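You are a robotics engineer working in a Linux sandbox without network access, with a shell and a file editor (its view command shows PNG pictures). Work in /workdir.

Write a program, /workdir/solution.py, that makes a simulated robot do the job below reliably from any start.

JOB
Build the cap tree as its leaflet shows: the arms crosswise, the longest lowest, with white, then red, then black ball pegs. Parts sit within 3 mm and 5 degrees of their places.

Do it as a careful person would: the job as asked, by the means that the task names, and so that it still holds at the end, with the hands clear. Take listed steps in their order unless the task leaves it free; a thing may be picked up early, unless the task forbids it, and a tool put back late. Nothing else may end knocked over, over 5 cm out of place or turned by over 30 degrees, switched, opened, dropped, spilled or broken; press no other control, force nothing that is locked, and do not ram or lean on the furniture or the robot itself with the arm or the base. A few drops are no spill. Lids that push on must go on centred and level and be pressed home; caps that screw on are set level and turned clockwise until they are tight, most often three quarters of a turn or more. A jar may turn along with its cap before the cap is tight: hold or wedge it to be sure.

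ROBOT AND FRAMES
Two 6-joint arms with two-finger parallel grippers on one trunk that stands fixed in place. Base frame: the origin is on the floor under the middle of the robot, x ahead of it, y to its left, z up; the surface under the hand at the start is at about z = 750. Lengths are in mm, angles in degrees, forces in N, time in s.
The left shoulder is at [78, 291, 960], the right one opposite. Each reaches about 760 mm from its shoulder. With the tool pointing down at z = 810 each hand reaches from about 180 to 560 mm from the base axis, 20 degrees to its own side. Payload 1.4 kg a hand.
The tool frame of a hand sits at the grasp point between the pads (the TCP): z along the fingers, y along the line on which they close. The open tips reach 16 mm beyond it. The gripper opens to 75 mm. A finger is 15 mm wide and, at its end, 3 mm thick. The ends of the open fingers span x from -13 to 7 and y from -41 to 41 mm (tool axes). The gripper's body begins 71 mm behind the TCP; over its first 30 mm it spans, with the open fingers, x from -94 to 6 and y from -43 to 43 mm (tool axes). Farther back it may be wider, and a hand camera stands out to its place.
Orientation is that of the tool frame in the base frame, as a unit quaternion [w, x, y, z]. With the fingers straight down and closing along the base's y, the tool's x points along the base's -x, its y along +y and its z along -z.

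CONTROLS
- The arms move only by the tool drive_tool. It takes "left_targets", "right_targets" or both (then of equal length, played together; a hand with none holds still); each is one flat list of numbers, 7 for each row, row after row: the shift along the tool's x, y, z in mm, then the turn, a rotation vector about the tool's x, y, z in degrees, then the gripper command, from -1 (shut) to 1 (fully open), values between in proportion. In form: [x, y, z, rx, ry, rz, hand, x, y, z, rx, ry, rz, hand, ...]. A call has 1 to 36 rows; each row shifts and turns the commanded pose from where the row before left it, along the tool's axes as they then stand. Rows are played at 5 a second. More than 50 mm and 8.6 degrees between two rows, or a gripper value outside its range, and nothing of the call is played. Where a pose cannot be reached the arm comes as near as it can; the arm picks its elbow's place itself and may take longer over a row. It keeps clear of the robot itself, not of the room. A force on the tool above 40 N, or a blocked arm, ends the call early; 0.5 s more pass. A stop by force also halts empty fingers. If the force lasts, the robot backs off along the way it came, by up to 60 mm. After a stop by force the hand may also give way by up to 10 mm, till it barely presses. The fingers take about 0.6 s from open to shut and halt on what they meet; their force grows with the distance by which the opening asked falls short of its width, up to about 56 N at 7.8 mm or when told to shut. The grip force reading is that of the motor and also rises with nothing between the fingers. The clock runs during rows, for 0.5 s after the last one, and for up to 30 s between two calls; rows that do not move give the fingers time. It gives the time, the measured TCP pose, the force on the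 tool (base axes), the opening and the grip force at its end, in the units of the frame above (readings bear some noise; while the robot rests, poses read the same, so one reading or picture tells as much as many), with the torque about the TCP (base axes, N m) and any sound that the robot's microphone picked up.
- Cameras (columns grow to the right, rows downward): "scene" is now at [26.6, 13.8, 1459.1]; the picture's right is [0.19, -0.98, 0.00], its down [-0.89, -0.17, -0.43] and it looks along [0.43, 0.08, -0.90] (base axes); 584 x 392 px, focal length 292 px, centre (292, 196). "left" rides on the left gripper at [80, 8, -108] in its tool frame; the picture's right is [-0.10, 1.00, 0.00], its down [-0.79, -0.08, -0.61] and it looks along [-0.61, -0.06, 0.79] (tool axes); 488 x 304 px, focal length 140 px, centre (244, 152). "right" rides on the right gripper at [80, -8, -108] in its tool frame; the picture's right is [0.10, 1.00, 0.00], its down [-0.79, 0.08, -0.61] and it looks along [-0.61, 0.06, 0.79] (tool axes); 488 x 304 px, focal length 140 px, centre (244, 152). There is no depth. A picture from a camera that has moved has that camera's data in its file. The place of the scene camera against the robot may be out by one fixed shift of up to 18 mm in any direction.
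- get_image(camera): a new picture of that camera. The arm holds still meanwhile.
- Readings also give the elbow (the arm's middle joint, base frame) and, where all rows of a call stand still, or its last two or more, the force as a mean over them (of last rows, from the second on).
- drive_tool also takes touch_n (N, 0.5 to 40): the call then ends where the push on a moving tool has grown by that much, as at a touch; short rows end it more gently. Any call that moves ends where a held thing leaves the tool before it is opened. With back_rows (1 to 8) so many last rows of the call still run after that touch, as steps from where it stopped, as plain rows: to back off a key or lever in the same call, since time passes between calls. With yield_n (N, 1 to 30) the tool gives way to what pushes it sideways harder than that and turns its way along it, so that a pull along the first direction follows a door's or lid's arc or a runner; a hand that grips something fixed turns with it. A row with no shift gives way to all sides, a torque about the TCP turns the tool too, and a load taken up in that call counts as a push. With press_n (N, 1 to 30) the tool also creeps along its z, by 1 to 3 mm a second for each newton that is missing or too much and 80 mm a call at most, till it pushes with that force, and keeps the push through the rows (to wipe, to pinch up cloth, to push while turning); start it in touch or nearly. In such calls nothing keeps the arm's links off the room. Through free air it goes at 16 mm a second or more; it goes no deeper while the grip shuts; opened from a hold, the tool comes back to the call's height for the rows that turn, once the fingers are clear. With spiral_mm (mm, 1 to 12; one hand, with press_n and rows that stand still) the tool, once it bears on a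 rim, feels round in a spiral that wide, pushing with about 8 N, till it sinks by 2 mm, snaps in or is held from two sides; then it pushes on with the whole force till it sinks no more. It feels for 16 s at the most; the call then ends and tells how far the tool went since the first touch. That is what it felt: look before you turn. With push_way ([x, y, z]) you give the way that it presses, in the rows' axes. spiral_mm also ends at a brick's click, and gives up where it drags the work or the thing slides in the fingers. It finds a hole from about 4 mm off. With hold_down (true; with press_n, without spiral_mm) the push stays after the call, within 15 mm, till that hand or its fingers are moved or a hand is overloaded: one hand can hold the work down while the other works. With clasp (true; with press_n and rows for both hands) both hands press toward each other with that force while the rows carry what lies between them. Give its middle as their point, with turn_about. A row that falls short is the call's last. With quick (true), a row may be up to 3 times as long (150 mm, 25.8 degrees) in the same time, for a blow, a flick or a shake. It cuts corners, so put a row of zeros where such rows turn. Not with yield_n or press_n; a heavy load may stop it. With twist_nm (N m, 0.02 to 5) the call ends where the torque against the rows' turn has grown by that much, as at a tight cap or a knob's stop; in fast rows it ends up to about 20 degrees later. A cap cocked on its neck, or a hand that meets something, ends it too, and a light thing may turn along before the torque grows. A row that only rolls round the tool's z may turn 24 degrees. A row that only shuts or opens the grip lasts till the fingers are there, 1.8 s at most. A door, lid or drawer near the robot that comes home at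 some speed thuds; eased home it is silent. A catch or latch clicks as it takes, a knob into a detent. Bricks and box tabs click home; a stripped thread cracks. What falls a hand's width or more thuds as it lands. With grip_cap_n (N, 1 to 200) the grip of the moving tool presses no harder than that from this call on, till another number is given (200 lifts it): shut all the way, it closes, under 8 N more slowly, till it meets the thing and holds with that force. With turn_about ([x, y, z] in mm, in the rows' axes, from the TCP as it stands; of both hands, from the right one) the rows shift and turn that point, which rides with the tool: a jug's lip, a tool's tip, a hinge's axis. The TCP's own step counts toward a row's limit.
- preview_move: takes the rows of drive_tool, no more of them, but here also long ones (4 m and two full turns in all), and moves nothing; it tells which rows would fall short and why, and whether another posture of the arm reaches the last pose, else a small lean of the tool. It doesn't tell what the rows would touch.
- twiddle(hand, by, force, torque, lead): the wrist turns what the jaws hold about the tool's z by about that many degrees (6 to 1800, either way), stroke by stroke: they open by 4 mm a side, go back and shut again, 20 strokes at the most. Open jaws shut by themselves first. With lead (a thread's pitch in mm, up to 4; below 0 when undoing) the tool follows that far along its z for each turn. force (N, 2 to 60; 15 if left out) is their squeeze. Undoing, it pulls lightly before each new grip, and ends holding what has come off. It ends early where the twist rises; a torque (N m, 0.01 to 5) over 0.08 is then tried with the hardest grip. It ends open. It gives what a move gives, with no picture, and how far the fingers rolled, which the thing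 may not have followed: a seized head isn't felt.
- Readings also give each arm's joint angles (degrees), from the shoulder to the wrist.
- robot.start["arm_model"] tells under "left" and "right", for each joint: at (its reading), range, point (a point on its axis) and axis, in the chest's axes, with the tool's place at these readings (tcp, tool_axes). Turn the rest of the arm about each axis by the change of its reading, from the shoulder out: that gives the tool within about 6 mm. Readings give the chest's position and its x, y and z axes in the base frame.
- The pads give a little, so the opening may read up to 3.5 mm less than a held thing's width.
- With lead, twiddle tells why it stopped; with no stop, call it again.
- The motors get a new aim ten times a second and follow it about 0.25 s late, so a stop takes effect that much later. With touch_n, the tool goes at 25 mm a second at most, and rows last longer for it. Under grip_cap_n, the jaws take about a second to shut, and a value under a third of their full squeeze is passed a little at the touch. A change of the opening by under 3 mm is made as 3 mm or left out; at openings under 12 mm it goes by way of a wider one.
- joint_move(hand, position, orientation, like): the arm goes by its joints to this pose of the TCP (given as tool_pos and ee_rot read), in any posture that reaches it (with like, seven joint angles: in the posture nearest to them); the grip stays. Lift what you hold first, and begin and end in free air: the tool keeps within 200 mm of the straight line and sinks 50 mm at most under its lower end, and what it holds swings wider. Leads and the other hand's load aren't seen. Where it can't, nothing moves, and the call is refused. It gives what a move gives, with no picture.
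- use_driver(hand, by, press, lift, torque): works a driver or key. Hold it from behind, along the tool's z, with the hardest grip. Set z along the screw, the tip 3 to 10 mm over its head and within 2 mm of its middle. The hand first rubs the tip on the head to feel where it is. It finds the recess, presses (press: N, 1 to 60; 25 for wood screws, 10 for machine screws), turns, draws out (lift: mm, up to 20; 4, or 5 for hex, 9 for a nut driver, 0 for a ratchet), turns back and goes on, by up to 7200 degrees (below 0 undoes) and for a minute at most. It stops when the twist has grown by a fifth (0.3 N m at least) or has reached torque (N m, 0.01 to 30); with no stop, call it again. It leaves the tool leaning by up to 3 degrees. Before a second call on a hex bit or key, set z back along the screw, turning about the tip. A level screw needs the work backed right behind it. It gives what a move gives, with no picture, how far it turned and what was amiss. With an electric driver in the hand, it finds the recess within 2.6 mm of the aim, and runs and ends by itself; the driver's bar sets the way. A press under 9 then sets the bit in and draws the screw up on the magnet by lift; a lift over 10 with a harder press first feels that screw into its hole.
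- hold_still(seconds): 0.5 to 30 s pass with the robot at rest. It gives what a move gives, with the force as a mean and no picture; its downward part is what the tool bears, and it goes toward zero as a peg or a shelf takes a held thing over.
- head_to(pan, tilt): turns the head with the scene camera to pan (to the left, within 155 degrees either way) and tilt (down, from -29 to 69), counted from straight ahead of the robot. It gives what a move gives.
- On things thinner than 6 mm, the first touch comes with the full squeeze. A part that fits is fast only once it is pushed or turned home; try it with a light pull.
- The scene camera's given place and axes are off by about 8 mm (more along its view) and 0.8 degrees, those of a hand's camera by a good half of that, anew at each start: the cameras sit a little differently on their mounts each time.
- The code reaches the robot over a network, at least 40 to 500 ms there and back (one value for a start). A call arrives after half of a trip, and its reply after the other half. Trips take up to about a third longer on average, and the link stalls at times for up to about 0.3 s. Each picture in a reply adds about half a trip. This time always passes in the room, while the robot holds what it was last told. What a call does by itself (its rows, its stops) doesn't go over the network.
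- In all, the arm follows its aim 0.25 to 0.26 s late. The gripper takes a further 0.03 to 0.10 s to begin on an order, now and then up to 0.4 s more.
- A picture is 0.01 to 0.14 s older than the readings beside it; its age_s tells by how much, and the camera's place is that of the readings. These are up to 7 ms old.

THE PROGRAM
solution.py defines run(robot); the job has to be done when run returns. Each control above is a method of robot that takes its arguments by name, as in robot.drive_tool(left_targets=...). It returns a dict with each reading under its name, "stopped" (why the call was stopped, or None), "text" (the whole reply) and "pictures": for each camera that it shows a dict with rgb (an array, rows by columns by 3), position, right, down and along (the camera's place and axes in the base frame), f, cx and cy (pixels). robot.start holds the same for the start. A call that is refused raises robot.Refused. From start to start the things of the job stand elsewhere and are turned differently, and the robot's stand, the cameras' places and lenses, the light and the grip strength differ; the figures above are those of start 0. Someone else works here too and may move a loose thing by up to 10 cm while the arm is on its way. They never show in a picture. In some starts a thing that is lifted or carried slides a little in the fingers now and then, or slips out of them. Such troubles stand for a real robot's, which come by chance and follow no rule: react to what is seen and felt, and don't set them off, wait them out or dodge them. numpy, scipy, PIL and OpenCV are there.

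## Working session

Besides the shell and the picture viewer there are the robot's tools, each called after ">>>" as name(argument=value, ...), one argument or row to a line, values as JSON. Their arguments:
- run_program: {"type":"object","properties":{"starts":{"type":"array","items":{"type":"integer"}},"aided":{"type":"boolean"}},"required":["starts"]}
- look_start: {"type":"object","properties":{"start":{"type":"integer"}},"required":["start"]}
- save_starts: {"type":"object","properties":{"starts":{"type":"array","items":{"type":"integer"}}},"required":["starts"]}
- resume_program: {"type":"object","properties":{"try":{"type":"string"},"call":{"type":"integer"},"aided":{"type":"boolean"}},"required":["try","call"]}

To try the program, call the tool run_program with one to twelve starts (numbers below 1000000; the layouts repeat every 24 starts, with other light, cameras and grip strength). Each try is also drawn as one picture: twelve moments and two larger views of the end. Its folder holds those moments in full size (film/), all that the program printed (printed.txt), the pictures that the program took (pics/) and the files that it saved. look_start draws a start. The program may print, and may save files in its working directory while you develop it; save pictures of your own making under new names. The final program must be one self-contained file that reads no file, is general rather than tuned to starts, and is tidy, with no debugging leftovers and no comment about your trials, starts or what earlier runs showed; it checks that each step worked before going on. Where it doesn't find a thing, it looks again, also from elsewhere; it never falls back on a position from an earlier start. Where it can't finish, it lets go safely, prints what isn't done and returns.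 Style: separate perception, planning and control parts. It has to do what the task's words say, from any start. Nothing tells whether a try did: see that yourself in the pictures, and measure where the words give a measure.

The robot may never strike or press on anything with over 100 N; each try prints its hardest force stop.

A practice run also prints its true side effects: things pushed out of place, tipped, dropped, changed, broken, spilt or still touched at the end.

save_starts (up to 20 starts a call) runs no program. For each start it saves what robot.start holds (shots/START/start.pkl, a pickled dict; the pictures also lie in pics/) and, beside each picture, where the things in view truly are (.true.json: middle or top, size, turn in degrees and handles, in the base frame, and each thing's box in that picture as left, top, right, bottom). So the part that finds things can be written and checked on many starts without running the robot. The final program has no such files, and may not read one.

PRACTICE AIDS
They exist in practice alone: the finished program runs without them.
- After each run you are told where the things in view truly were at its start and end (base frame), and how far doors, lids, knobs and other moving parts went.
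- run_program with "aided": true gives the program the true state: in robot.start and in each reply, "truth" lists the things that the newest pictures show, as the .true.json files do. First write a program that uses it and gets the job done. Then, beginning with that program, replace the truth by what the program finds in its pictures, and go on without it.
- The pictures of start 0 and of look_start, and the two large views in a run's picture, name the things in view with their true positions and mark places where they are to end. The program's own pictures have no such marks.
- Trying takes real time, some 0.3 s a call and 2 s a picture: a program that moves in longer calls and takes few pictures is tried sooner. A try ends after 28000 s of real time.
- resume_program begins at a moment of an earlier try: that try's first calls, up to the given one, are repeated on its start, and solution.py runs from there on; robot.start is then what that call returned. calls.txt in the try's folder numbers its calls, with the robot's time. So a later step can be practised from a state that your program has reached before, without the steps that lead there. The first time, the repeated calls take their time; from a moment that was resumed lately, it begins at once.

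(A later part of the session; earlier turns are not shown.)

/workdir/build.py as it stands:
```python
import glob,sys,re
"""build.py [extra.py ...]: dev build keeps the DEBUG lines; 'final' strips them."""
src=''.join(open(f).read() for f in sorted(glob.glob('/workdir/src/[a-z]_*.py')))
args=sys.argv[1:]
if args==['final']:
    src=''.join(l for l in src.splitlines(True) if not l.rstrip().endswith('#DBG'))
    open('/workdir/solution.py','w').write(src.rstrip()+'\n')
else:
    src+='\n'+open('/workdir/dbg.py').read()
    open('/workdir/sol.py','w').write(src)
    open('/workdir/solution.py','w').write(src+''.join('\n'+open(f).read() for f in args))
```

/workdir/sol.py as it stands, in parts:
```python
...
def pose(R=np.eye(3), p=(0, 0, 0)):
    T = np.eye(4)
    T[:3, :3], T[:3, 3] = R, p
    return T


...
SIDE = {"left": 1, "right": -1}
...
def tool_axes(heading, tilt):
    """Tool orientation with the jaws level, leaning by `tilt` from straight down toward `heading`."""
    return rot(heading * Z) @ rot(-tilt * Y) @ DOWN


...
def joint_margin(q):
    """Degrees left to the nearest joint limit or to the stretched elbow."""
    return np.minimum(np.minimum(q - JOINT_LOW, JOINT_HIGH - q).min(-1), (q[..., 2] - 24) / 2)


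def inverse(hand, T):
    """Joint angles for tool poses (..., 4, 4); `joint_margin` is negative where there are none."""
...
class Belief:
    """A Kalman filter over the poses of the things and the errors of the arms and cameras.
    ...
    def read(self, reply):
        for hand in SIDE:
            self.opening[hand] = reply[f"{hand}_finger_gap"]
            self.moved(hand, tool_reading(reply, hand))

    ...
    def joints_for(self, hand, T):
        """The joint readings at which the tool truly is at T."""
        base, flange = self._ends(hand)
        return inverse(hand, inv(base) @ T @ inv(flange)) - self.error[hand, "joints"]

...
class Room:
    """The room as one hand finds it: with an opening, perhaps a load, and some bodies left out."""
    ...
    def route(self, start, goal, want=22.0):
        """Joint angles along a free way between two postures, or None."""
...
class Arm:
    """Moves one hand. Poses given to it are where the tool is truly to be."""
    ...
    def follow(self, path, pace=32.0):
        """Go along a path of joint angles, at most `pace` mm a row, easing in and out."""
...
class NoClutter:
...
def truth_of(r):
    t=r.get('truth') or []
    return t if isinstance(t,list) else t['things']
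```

```bash
cd /workdir && cat > lg.py <<'E'
import sys,re,glob
d=sorted(glob.glob('/workdir/runs/%s*'%sys.argv[1]))[0]
L=open(d+'/log.txt').read().splitlines();a=int(sys.argv[2]) if len(sys.argv)>2 else 0;b=int(sys.argv[3]) if len(sys.argv)>3 else 10**6
n=0;prev=''
for l in L:
    m=re.match(r'look (\d+)',l)
    if m: n=int(m.group(1));l=' '.join(l.split()[:7])
    if not a<=n<b: continue
    l=re.sub(r'\s+',' ',l).replace('None None','').replace('[ ','[').replace('.0,',',').replace('.00','').replace('{} ','')
    if l.startswith('play'):
        prev=re.sub(r'lag \[(\S+ \S+ \S+) .*?\]',r'lag [\1]',l);continue
    if l.startswith(' down'): l=prev[5:]+re.sub(r'\[(\S+ \S+ \S+) .*?\]',r'[\1]',l);sys.stdout.write(l);continue
    print(l[:230])
E
python3 lg.py 011 4
```

```text
look 4 left standoff board:0.81 long_arm:0.84 foot:0.50
 truth long arm [415, 280, 765.0] 0 0 est [414.9 280.1 765. ] yaw 0.1 tilt 0.1
look 5 left near board:0.80 long_arm:0.88 foot:0.57
 truth long arm [415, 280, 765.0] 0 0 est [415.1 279.9 765. ] yaw 0.1 tilt 0.1
look 6 left held long_arm:0.92 board:0.86 foot:0.56
 truth long arm [413, 281, 812.0] 0 0 est [413.9 281.1 812.1] yaw -0.1 tilt 0.8
held [1.2 0.2 -0.2 -0.6 0. 0.3]
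look 7 left hover long_arm:0.92 board:0.73 foot:0.76
 truth long arm [361, 60, 917.0] -16 0 est [360.7 60. 916.5] yaw -15.6 tilt 0.4
look 8 left align long_arm:0.93 board:0.72 foot:0.77
 truth long arm [363, 56, 901.0] -16 0 est [363.3 56.2 900.5] yaw -15.7 tilt 0.2
look 9 left align long_arm:0.93 board:0.70 foot:0.75
 truth long arm [363, 57, 890.0] -16 0 est [362.5 56.6 890.1] yaw -16.1 tilt 0.3
OFFSET (2, 2.5, 0)
 truth long arm [366, 59, 890.0] -16 0 est [366.1 59.1 888.8] yaw -15.7 tilt 0.1
time_s: 59.0
left_tool_pos: [365.7, 43.3, 872.0]
left_ee_rot: [0.205, 0.142, 0.968, -0.015]
left_ft_force: [1.5, -0.8, 3.4]
left_mean force: [-0.41, 0.82, 5.2]
left_moment: [-0.02, 0.12, 0.0]
left_finger_gap: 33.4
left_finger_force: 50.3
left_joint angles: [42.3, 21.5, 0, 104.3, 33.3, 101.5, 23.6]
left_elbow: [145.9, 221.1, 1205.9]
right_tool_pos: [260.3, -420.8, 990.4]
right_ee_rot: [-02, -0.258, 0.966, 02]
right_ft_force: [0.5, -0.3, 0.3]
right_mean force: [0.22, -0.05, 0.0]
right_moment: [-0.01, -0.03, -0.04]
right_finger_gap: 75.0
right_finger_force: 0.1
right_joint angles: [-22.5, -2.7, 0, 104.9, 78.1, 90, -52.4]
right_elbow: [66.8, -303, 1223.9]
left joints allow a turn about the tool's z of: [150, -90.0]
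the left tool went since the first touch: [-2.7, -3.4, -31.8]
chest position: [-0, 0, 960.0]
chest axes: [[1, 0, 0.0], [0, 1, 0.0], [0, 0, 1.0]]
he
 truth long arm [363, 56, 855.0] -16 1 est [361.7 54.4 854.8] yaw -16.0 tilt 1.0
 truth foot [363, 56, 819.0] -16 0 est [362.7 56.3 818.9] yaw -15.7 tilt 0.0
 at [-1. -1.7 -0.1 0.8 -0.4 -0.3]
left 1 lag [0.3 -0.3 -2.8] F [1.1 -0.2 9.7] gap 33.40  down [-1.3 -1.5 -1.3] truth long arm [363, 56, 855.0] -16 1 est [361.4 54.7 853.6] yaw -16.0 tilt 0.9
left 1 lag [0.1 -0.3 -6.] F [-1.8 2.3 16.3] gap 33.40  down [-1. -1.6 -2.2] truth long arm [363, 56, 855.0] -16 0 est [361.7 54.6 852.7] yaw -16.0 tilt 0.8
left 1 lag [0.3 -0.4 -8.8] F [-3.5 3.8 23.4] gap 33.40  down [-1.2 -1.5 -3.4] truth long arm [363, 56, 855.0] -16 0 est [361.5 54.7 851.6] yaw -16.0 tilt 0.8
look 10 left down long_arm:0.89 board:0.72 foot:0.68
 truth long arm [363, 56, 855.0] -16 0 est [363.2 55.4 854.9] yaw -15.9 tilt 0.8
 truth foot [363, 56, 819.0] -16 0 est [362.7 56.2 818.8] yaw -15.8 tilt 0.1
 truth long arm [363, 56, 855.0] -16 0 est [363.2 55.4 854.9] yaw -15.9 tilt 0.8
look 11 left after board:0.74 long_arm:0.89 foot:0.76
 truth long arm [363, 56, 855.0] -16 0 est [362.5 55.6 855.3] yaw -15.8 tilt 0.6
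 truth foot [363, 56, 819.0] -16 0 est [362.6 56.2 818.8] yaw -15.9 tilt 0.1
 truth long arm [363, 56, 855.0] -16 0 est [362.5 55.6 855.3] yaw -15.8 tilt 0.6
choose None peg (150, 30, np.float64(16.057131716345978))
look 12 right standoff board:0.77 long_arm:0.63 foot:0.78
 truth None peg [290, -95, 790.0] -90 0 est [289.6 -95.3 790.5] yaw -90.0 tilt 0.1
look 13 right near board:0.75 long_arm:0.97 foot:0.75
 truth None peg [290, -95, 790.0] -90 0 est [289.6 -95.4 790.5] yaw -90.0 tilt 0.1
look 14 right held None_peg:0.67 board:0.76 long_arm:0.67
 truth None peg [289, -97, 839.0] -90 1 est [288.4 -97.8 839.1] yaw -90.1 tilt 1.8
held [-1.6 -0.7 -0.4 -1.5 -0.2 0.7]
look 15 right hover None_peg:0.81 board:0.90 long_arm:0.84
 truth None peg [497, 18, 926.0] -106 0 est [496.9 17.5 927. ] yaw -106.1 tilt 0.4
look 16 right align None_peg:0.78 board:0.92 long_arm:0.84
 truth None peg [500, 18, 904.0] -106 1 est [499.5 16.9 905. ] yaw -106.4 tilt 0.6
look 17 right align None_peg:0.75 board:0.90 long_arm:0.82
 truth None peg [502, 16, 895.0] -107 0 est [501.5 15.2 895.6] yaw -106.6 tilt 0.4
OFFSET (0, 0, 0)
right 1 lag [-0.4 1.2 0.5] F [0.2 -0.2 -0.1] gap 36.30  down [0.6 -0.7 16.6] truth None peg [501, 15, 896.0] -107 0 est [501. 14.4 896.4] yaw -106.9 tilt 0.3
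right 1 lag [0.1 1.2 0.3] F [2.3 0.7 1. ] gap 36.30  down [0. -0.8 15.4] truth None peg [501, 15, 894.0] -107 0 est [500.4 14.3 895.1] yaw -106.9 tilt 0.2
right 1 lag [-0.6 2.2 0.5] F [1.1 0.7 0. ] gap 36.30  down [0.7 -1.7 13.7] truth None peg [501, 14, 893.0] -107 0 est [501.1 13.3 893.4] yaw -106.9 tilt 0.2
right 1 lag [0. 1.1 -0.8] F [3.2 1.9 -0.4] gap 36.30  down [0.1 -0.7 13.5] truth None peg [501, 15, 892.0] -107 0 est [500.6 14.4 893.2] yaw -106.9 tilt 0.2
right 1 lag [0. 1.3 -0.2] F [1.2 0.8 0.5] gap 36.30  down [0.3 -0.9 11.3] truth None peg [501, 15, 890.0] -107 0 est [500.6 14.2 891.1] yaw -106.9 tilt 0.3
right 1 lag [0. 1.1 -0.1] F [2.3 1.4 0.2] gap 36.30  down [0.2 -0.8 9.8] truth None peg [501, 15, 889.0] -107 0 est [500.6 14.3 889.5] yaw -106.9 tilt 0.2
right 1 lag [0.2 0.1 -0.7] F [1.9 1.4 0.4] gap 36.30  down [0.1 0.2 8.8] truth None peg [501, 15, 888.0] -107 0 est [500.5 15.3 888.6] yaw -106.8 tilt 0.3
right 1 lag [0.2 1.4 -0.2] F [1.4 0. 0.2] gap 36.30  down [-0. -1.1 6.9] truth None peg [501, 14, 886.0] -107 0 est [500.4 14. 886.6] yaw -106.9 tilt 0.2
right 1 lag [0.4 1.5 0.5] F [0.8 2.2 1.1] gap 36.30  down [-0.2 -1.2 4.7] truth None peg [501, 14, 883.0] -107 0 est [500.2 13.8 884.4] yaw -106.9 tilt 0.2
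right 1 lag [0.1 1.9 0.7] F [0.9 0.7 0.6] gap 36.30  down [0.1 -1.7 3.] truth None peg [500, 14, 882.0] -107 0 est [500.5 13.4 882.7] yaw -106.9 tilt 0.2
right 1 lag [-0.3 2.1 0.7] F [1.9 1.1 0.3] gap 36.30  down [0.5 -1.9 1.5] truth None peg [501, 14, 880.0] -107 0 est [500.9 13.2 881.2] yaw -106.9 tilt 0.2
right 1 lag [-0.5 1.7 0.2] F [-2. -0.4 0. ] gap 36.30  down [0.7 -1.5 0.5] truth None peg [501, 15, 880.0] -107 0 est [501.1 13.6 880.2] yaw -106.9 tilt 0.2
right 1 lag [-0.7 1.6 0.] F [1.2 1.3 -0.2] gap 36.30  down [1. -1.4 -0.9] truth None peg [501, 15, 878.0] -107 0 est [501.4 13.7 878.9] yaw -106.9 tilt 0.3
right 1 lag [-0.3 1.4 -0.6] F [2.2 1.4 0.7] gap 36.30  down [0.6 -1.2 -1.8] truth None peg [501, 15, 877.0] -107 0 est [501. 13.9 878. ] yaw -106.9 tilt 0.3
right 1 lag [-0.1 1.6 -0.2] F [1.6 1.3 0.9] gap 36.30  down [0.4 -1.4 -3.7] truth None peg [501, 15, 875.0] -107 0 est [500.8 13.6 876.1] yaw -106.9 tilt 0.3
right 1 lag [-0.5 1.2 -0.1] F [1.8 1.3 1.6] gap 36.30  down [0.9 -0.8 -5.3] truth None peg [501, 15, 874.0] -107 0 est [501.2 14.1 874.4] yaw -106.9 tilt 0.3
right 1 lag [-0.7 1.4 -0.9] F [-0.6 0.6 2.2] gap 36.30  down [1.1 -1. -6.] truth None peg [501, 15, 874.0] -107 0 est [501.4 13.9 873.7] yaw -106.9 tilt 0.3
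right 1 lag [-0.9 1.3 -1.9] F [1.7 1.4 2.8] gap 36.30  down [1.3 -0.8 -6.6] truth None peg [501, 16, 873.0] -107 0 est [501.6 14. 873.2] yaw -106.9 tilt 0.5
right 1 lag [-1.2 1.2 -2.3] F [-0.9 0.4 4.2] gap 36.30  down [1.7 -0.7 -7.7] truth None peg [501, 16, 872.0] -107 0 est [502. 14.1 872. ] yaw -106.9 tilt 0.6
right 1 lag [-1.4 0.8 -3.2] F [-2.1 -1.4 4.7] gap 36.30  down [2. -0.2 -8.4] truth None peg [502, 16, 872.0] -107 1 est [502.2 14.5 871.4] yaw -106.9 tilt 0.8
look 18 right down None_peg:0.82 board:0.85 long_arm:0.33
 truth None peg [502, 16, 872.0] -107 1 est [501.2 15.8 872.8] yaw -106.9 tilt 1.0
 truth foot [363, 56, 819.0] -16 0 est [362.6 56.2 818.8] yaw -16.7 tilt 0.2
 truth long arm [363, 56, 856.0] -16 4 est [362.8 55.8 855.1] yaw -15.6 tilt 1.1
look 19 right after board:0.92 long_arm:0.80 foot:0.61
 truth None peg [502, 15, 874.0] -107 3 est [502.5 15.2 874. ] yaw -106.9 tilt 0.8
 truth foot [363, 56, 819.0] -16 0 est [362.6 56.2 818.8] yaw -16.8 tilt 0.3
 truth long arm [363, 56, 856.0] -16 3 est [362.8 56. 855. ] yaw -15.8 tilt 1.1
choose block (90, 30, np.float64(27.478003632545047))
look 20 right standoff board:0.81 long_arm:0.71 foot:0.75
 truth block [540, -130, 810.0] -90 0 est [540.3 -130.2 810. ] yaw -90.2 tilt 0.1
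look 21 right near board:0.82 long_arm:0.71 block:0.81
 truth block [540, -130, 810.0] -90 0 est [540.2 -130.2 810.1] yaw -90.1 tilt 0.1
look 22 right held block:0.94 board:0.86 long_arm:0.77
 truth block [540, -129, 859.0] -90 0 est [539.8 -129.5 859.3] yaw -90.1 tilt 0.3
held [-1.7 -0.4 -1.3 0.1 -0.3 0.1]
look 23 right hover block:0.83 board:0.90 long_arm:0.83
 truth block [366, 51, 962.0] -17 1 est [364.6 50.8 961.6] yaw -17.4 tilt 0.4
look 24 right align block:0.86 board:0.89 long_arm:0.83
 truth block [364, 55, 945.0] -17 0 est [363.3 54.8 944.8] yaw -17.0 tilt 0.4
look 25 right align block:0.88 board:0.89 long_arm:0.83
 truth block [362, 57, 935.0] -16 0 est [361.1 56.5 934.9] yaw -16.4 tilt 0.5
OFFSET (0, 0, 0)
right 1 lag [-0.2 3. 0.3] F [-0.2 1.1 0.4] gap 33.30  down [-0.2 -1. 18.] truth block [363, 55, 932.0] -17 1 est [362.2 55.5 931.7] yaw -17.1 tilt 0.6
right 1 lag [-0.4 2.6 -1.] F [0.7 1.8 0.3] gap 33.30  down [0.1 -0.3 15.2] truth block [364, 56, 929.0] -17 1 est [362.5 55.9 928.9] yaw -17.0 tilt 0.3
right 1 lag [-0.4 2.1 -1.6] F [0.6 2.6 0.5] gap 33.30  down [0.2 0.1 11.8] truth block [364, 56, 926.0] -17 1 est [362.5 56.3 925.5] yaw -17.0 tilt 0.3
right 1 lag [-0.1 2.2 -1.4] F [0.6 1.6 1.2] gap 33.30  down [-0.1 0. 7.6] truth block [364, 56, 921.0] -17 1 est [362.3 56.2 921.4] yaw -17.0 tilt 0.1
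right 1 lag [-0.2 2.2 -1.7] F [0.2 0.8 0.5] gap 33.30  down [0. -0. 3.9] truth block [364, 56, 918.0] -17 1 est [362.5 56.1 917.7] yaw -17.0 tilt 0.1
right 1 lag [0.1 1.8 -1.6] F [-0.1 -0.2 0.9] gap 33.30  down [-0.2 0.2 -0.2] truth block [364, 56, 914.0] -17 1 est [362.3 56.4 913.6] yaw -17.1 tilt 0.3
right 1 lag [0.9 1.4 -4.5] F [-0.2 -0.5 9.8] gap 33.30  down [-0.9 0.7 -1.3] truth block [364, 56, 914.0] -17 0 est [361.5 56.8 912.5] yaw -17.0 tilt 0.1
right 1 lag [0.7 1.8 -7.7] F [-1.3 -1.6 13.3] gap 33.30  down [-0.6 0.5 -2.2] truth block [363, 56, 914.0] -17 0 est [361.7 56.4 911.6] yaw -17.0 tilt 0.2
look 26 right down block:0.87 board:0.85 long_arm:0.84
 truth block [364, 56, 914.0] -17 0 est [363.1 55.5 914.3] yaw -17.2 tilt 0.5
 truth foot [363, 56, 819.0] -16 0 est [362.7 55.9 818.8] yaw -16.7 tilt 0.2
 truth long arm [363, 56, 855.0] -16 0 est [362.6 56.1 854.8] yaw -15.8 tilt 1.6
look 27 right after board:0.90 long_arm:0.86 foot:0.71
 truth block [364, 56, 914.0] -17 1 est [363.1 55.6 913.6] yaw -17.1 tilt 0.5
 truth foot [363, 56, 819.0] -16 0 est [362.7 55.9 818.8] yaw -16.7 tilt 0.2
 truth long arm [363, 56, 855.0] -16 1 est [362.6 56.1 854.8] yaw -15.8 tilt 1.5
choose None peg (60, 30, np.float64(34.396947558933036))
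look 28 right standoff board:0.63 long_arm:0.83 foot:0.68
 truth None peg [362, -95, 790.0] -90 0 est [361.6 -95.2 790.3] yaw -90.0 tilt 0.1
look 29 right near board:0.67 long_arm:0.90 foot:0.66
 truth None peg [362, -95, 790.0] -90 0 est [361.6 -95.3 790.2] yaw -90.0 tilt 0.1
look 30 right held None_peg:0.86 board:0.71 long_arm:0.88
 truth None peg [362, -95, 839.0] -90 0 est [362. -94.9 839. ] yaw -90.1 tilt 0.4
held [0.2 -0.2 -0.7 -0.2 -0.1 -0.2]
look 31 right hover None_peg:0.78 board:0.88 long_arm:0.79
 truth None peg [229, 94, 923.0] -17 1 est [227.8 93.5 923.6] yaw -17.3 tilt 0.5
look 32 right align None_peg:0.80 board:0.87 long_arm:0.74
 truth None peg [225, 98, 905.0] -17 0 est [224.4 97.9 905.1] yaw -16.6 tilt 0.3
look 33 right align None_peg:0.78 board:0.89 long_arm:0.76
 truth None peg [225, 98, 896.0] -17 0 est [224.5 98. 895.5] yaw -16.9 tilt 0.1
OFFSET (2.5, 2, 0)
 truth None peg [227, 100, 893.0] -17 0 est [227.4 100.1 893.3] yaw -17.0 tilt 0.3
time_s: 238.1
left_tool_pos: [258.8, 425.3, 988.8]
left_ee_rot: [-01, 0.27, 0.962, 0.029]
left_ft_force: [-0.7, -1.2, 0.6]
left_mean force: [-0.04, 0.01, 0.01]
left_moment: [-0.01, -0.01, 0.02]
left_finger_gap: 56.5
left_finger_force: 0.0
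left_joint angles: [-21.6, -5, 0, 107.6, 75.4, 92.7, -53.0]
left_elbow: [56.9, 299, 1223.0]
right_tool_pos: [218.8, 122.8, 908.8]
right_ee_rot: [0.261, -0.349, 0.887, 0.153]
right_ft_force: [-0.8, 2.3, 3.2]
right_mean force: [-0.37, -0.44, 3.82]
right_moment: [-0.03, 0.06, -0.02]
right_finger_gap: 36.1
right_finger_force: 49.7
right_joint angles: [71.1, 20.2, 0, 101.2, 25, 101, 24.8]
right_elbow: [96.2, -195, 1208.0]
right joints allow a turn about the tool's z of: [90, -140.0]
the right tool went since the first touch: [1.3, 2.2, -2.5]
chest position: [-0.1, 0, 960.0]
chest axes: [[1, 0, 001], [0, 1, 0.0], [-001, 0,
 truth None peg [229, 103, 884.0] -17 2 est [229.2 102.2 884. ] yaw -16.8 tilt 2.1
 truth foot [363, 56, 819.0] -16 0 est [362.7 56.1 818.8] yaw -16.9 tilt 0.1
 at [4. 5.4 5.1 2.1 0.8 0. ]
right 1 lag [-0.3 0.4 -0.5] F [-1.9 2.1 6.7] gap 36.10  down [4.3 5.1 4.1] truth None peg [229, 102, 883.0] -17 2 est [229.5 101.8 882.9] yaw -16.9 tilt 2.3
right 1 lag [-0.4 0.1 -1.3] F [-2. 0.6 6.7] gap 36.10  down [4.4 5.5 3.3] truth None peg [229, 103, 883.0] -17 2 est [229.6 102.2 882.2] yaw -16.9 tilt 2.4
right 1 lag [-0.5 0.1 -2.4] F [-1.2 1.5 6.2] gap 36.10  down [4.6 5.5 2.9] truth None peg [229, 103, 882.0] -17 2 est [229.7 102.2 881.8] yaw -16.9 tilt 2.4
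right 1 lag [-0.4 0. -3.] F [-0.9 1. 8.7] gap 36.10  down [4.4 5.7 2.] truth None peg [229, 103, 882.0] -17 2 est [229.6 102.3 880.9] yaw -16.8 tilt 2.5
right 1 lag [-2. -1. -4.1] F [-1.5 -0.6 5.9] gap 36.10  down [6.3 6.8 1.5] truth None peg [230, 103, 881.0] -17 4 est [231.3 103.4 880.4] yaw -16.8 tilt 2.6
look 34 right down None_peg:0.80 board:0.89 long_arm:0.41
 truth None peg [231, 104, 881.0] -17 5 est [231.9 103.6 879.9] yaw -16.7 tilt 3.2
 truth foot [363, 56, 819.0] -16 0 est [362.7 56.1 818.9] yaw -16.8 tilt 0.1
 truth long arm [363, 56, 857.0] -16 5 est [362.5 56.5 855. ] yaw -15.9 tilt 1.4
look 35 right after board:0.86 long_arm:0.79 foot:0.61
 truth None peg [350, 176, 774.0] -92 73 est [231.5 96.4 878.6] yaw -16.9 tilt 1.3
 truth foot [363, 56, 819.0] -16 0 est [362.7 56.1 818.9] yaw -16.8 tilt 0.1
 truth long arm [363, 56, 856.0] -16 2 est [362.5 56.5 855. ] yaw -15.9 tilt 1.4
look 36 scene board:0.75 long_arm:0.73 foot:0.65 medium_arm:0.82
```

```bash
cd /workdir && cat > x2.py <<'E'

def run(robot):
    B=Belief(robot.start);arms={h:Arm(robot,B,h) for h in SIDE};log=[]
    def go(h,p,head,tilt):
        s=SIDE[h];T=pose(tool_axes(head*s,tilt),np.array(p)*[1,s,1])
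        arms[h].follow(Room(B,NoClutter(),h,75).route(B.joints[h],B.joints_for(h,T)),45)
    def look(c):
        r=robot.get_image(camera=c);log.append((c,dict(B.joints),r['pictures'][c],truth_of(r)))
    robot.head_to(pan=0,tilt=60)
    for h in SIDE: go(h,(250,430,1000),-20,20)
    look('scene')
    for h in SIDE:
        look(h);go(h,(300,110,1010),-15,20);look(h);go(h,(500,330,1000),-60,10);look(h);go(h,(250,430,1000),-20,20)
    _pk.dump((robot.start,log),open('log.pkl','wb'))
E
python3 build.py x2.py; python3 - <<'E'
from sol import *
for h,s in SIDE.items():
  for p,head,tilt in [((250,430,1000),-20,20),((300,110,1010),-15,20),((500,330,1000),-60,10)]:
    q=inverse(h,pose(tool_axes(head*s,tilt),np.array(p)*[1,s,1]));print(q,joint_margin(q))
E
```

```text
[-37.6 -13.9 111.3  71.5  73.2 -56. ] 16.485741930801424
[39.6 -0.4 97.9 64.2 98.2 23.3] 23.79796535664414
[ -2.2  46.5  33.1  95.7  81.2 -61.9] -7.733139500906844
[-37.6 -13.9 111.3  71.5  73.2 -56. ] 16.485741930801424
[39.6 -0.4 97.9 64.2 98.2 23.3] 23.79796535664414
[ -2.2  46.5  33.1  95.7  81.2 -61.9] -7.733139500906844
```

```bash
cd /workdir && sed -i 's/(500,330,1000),-60,10/(440,290,985),-60,15/' x2.py; python3 build.py x2.py; python3 - <<'E'
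from sol import *
q=inverse('left',pose(tool_axes(-60,15),[440,290,985]));print(q,joint_margin(q))
E
```

```text
[  1.4  21.9  76.   74.1  77.2 -57.7] 13.92943665464233
```

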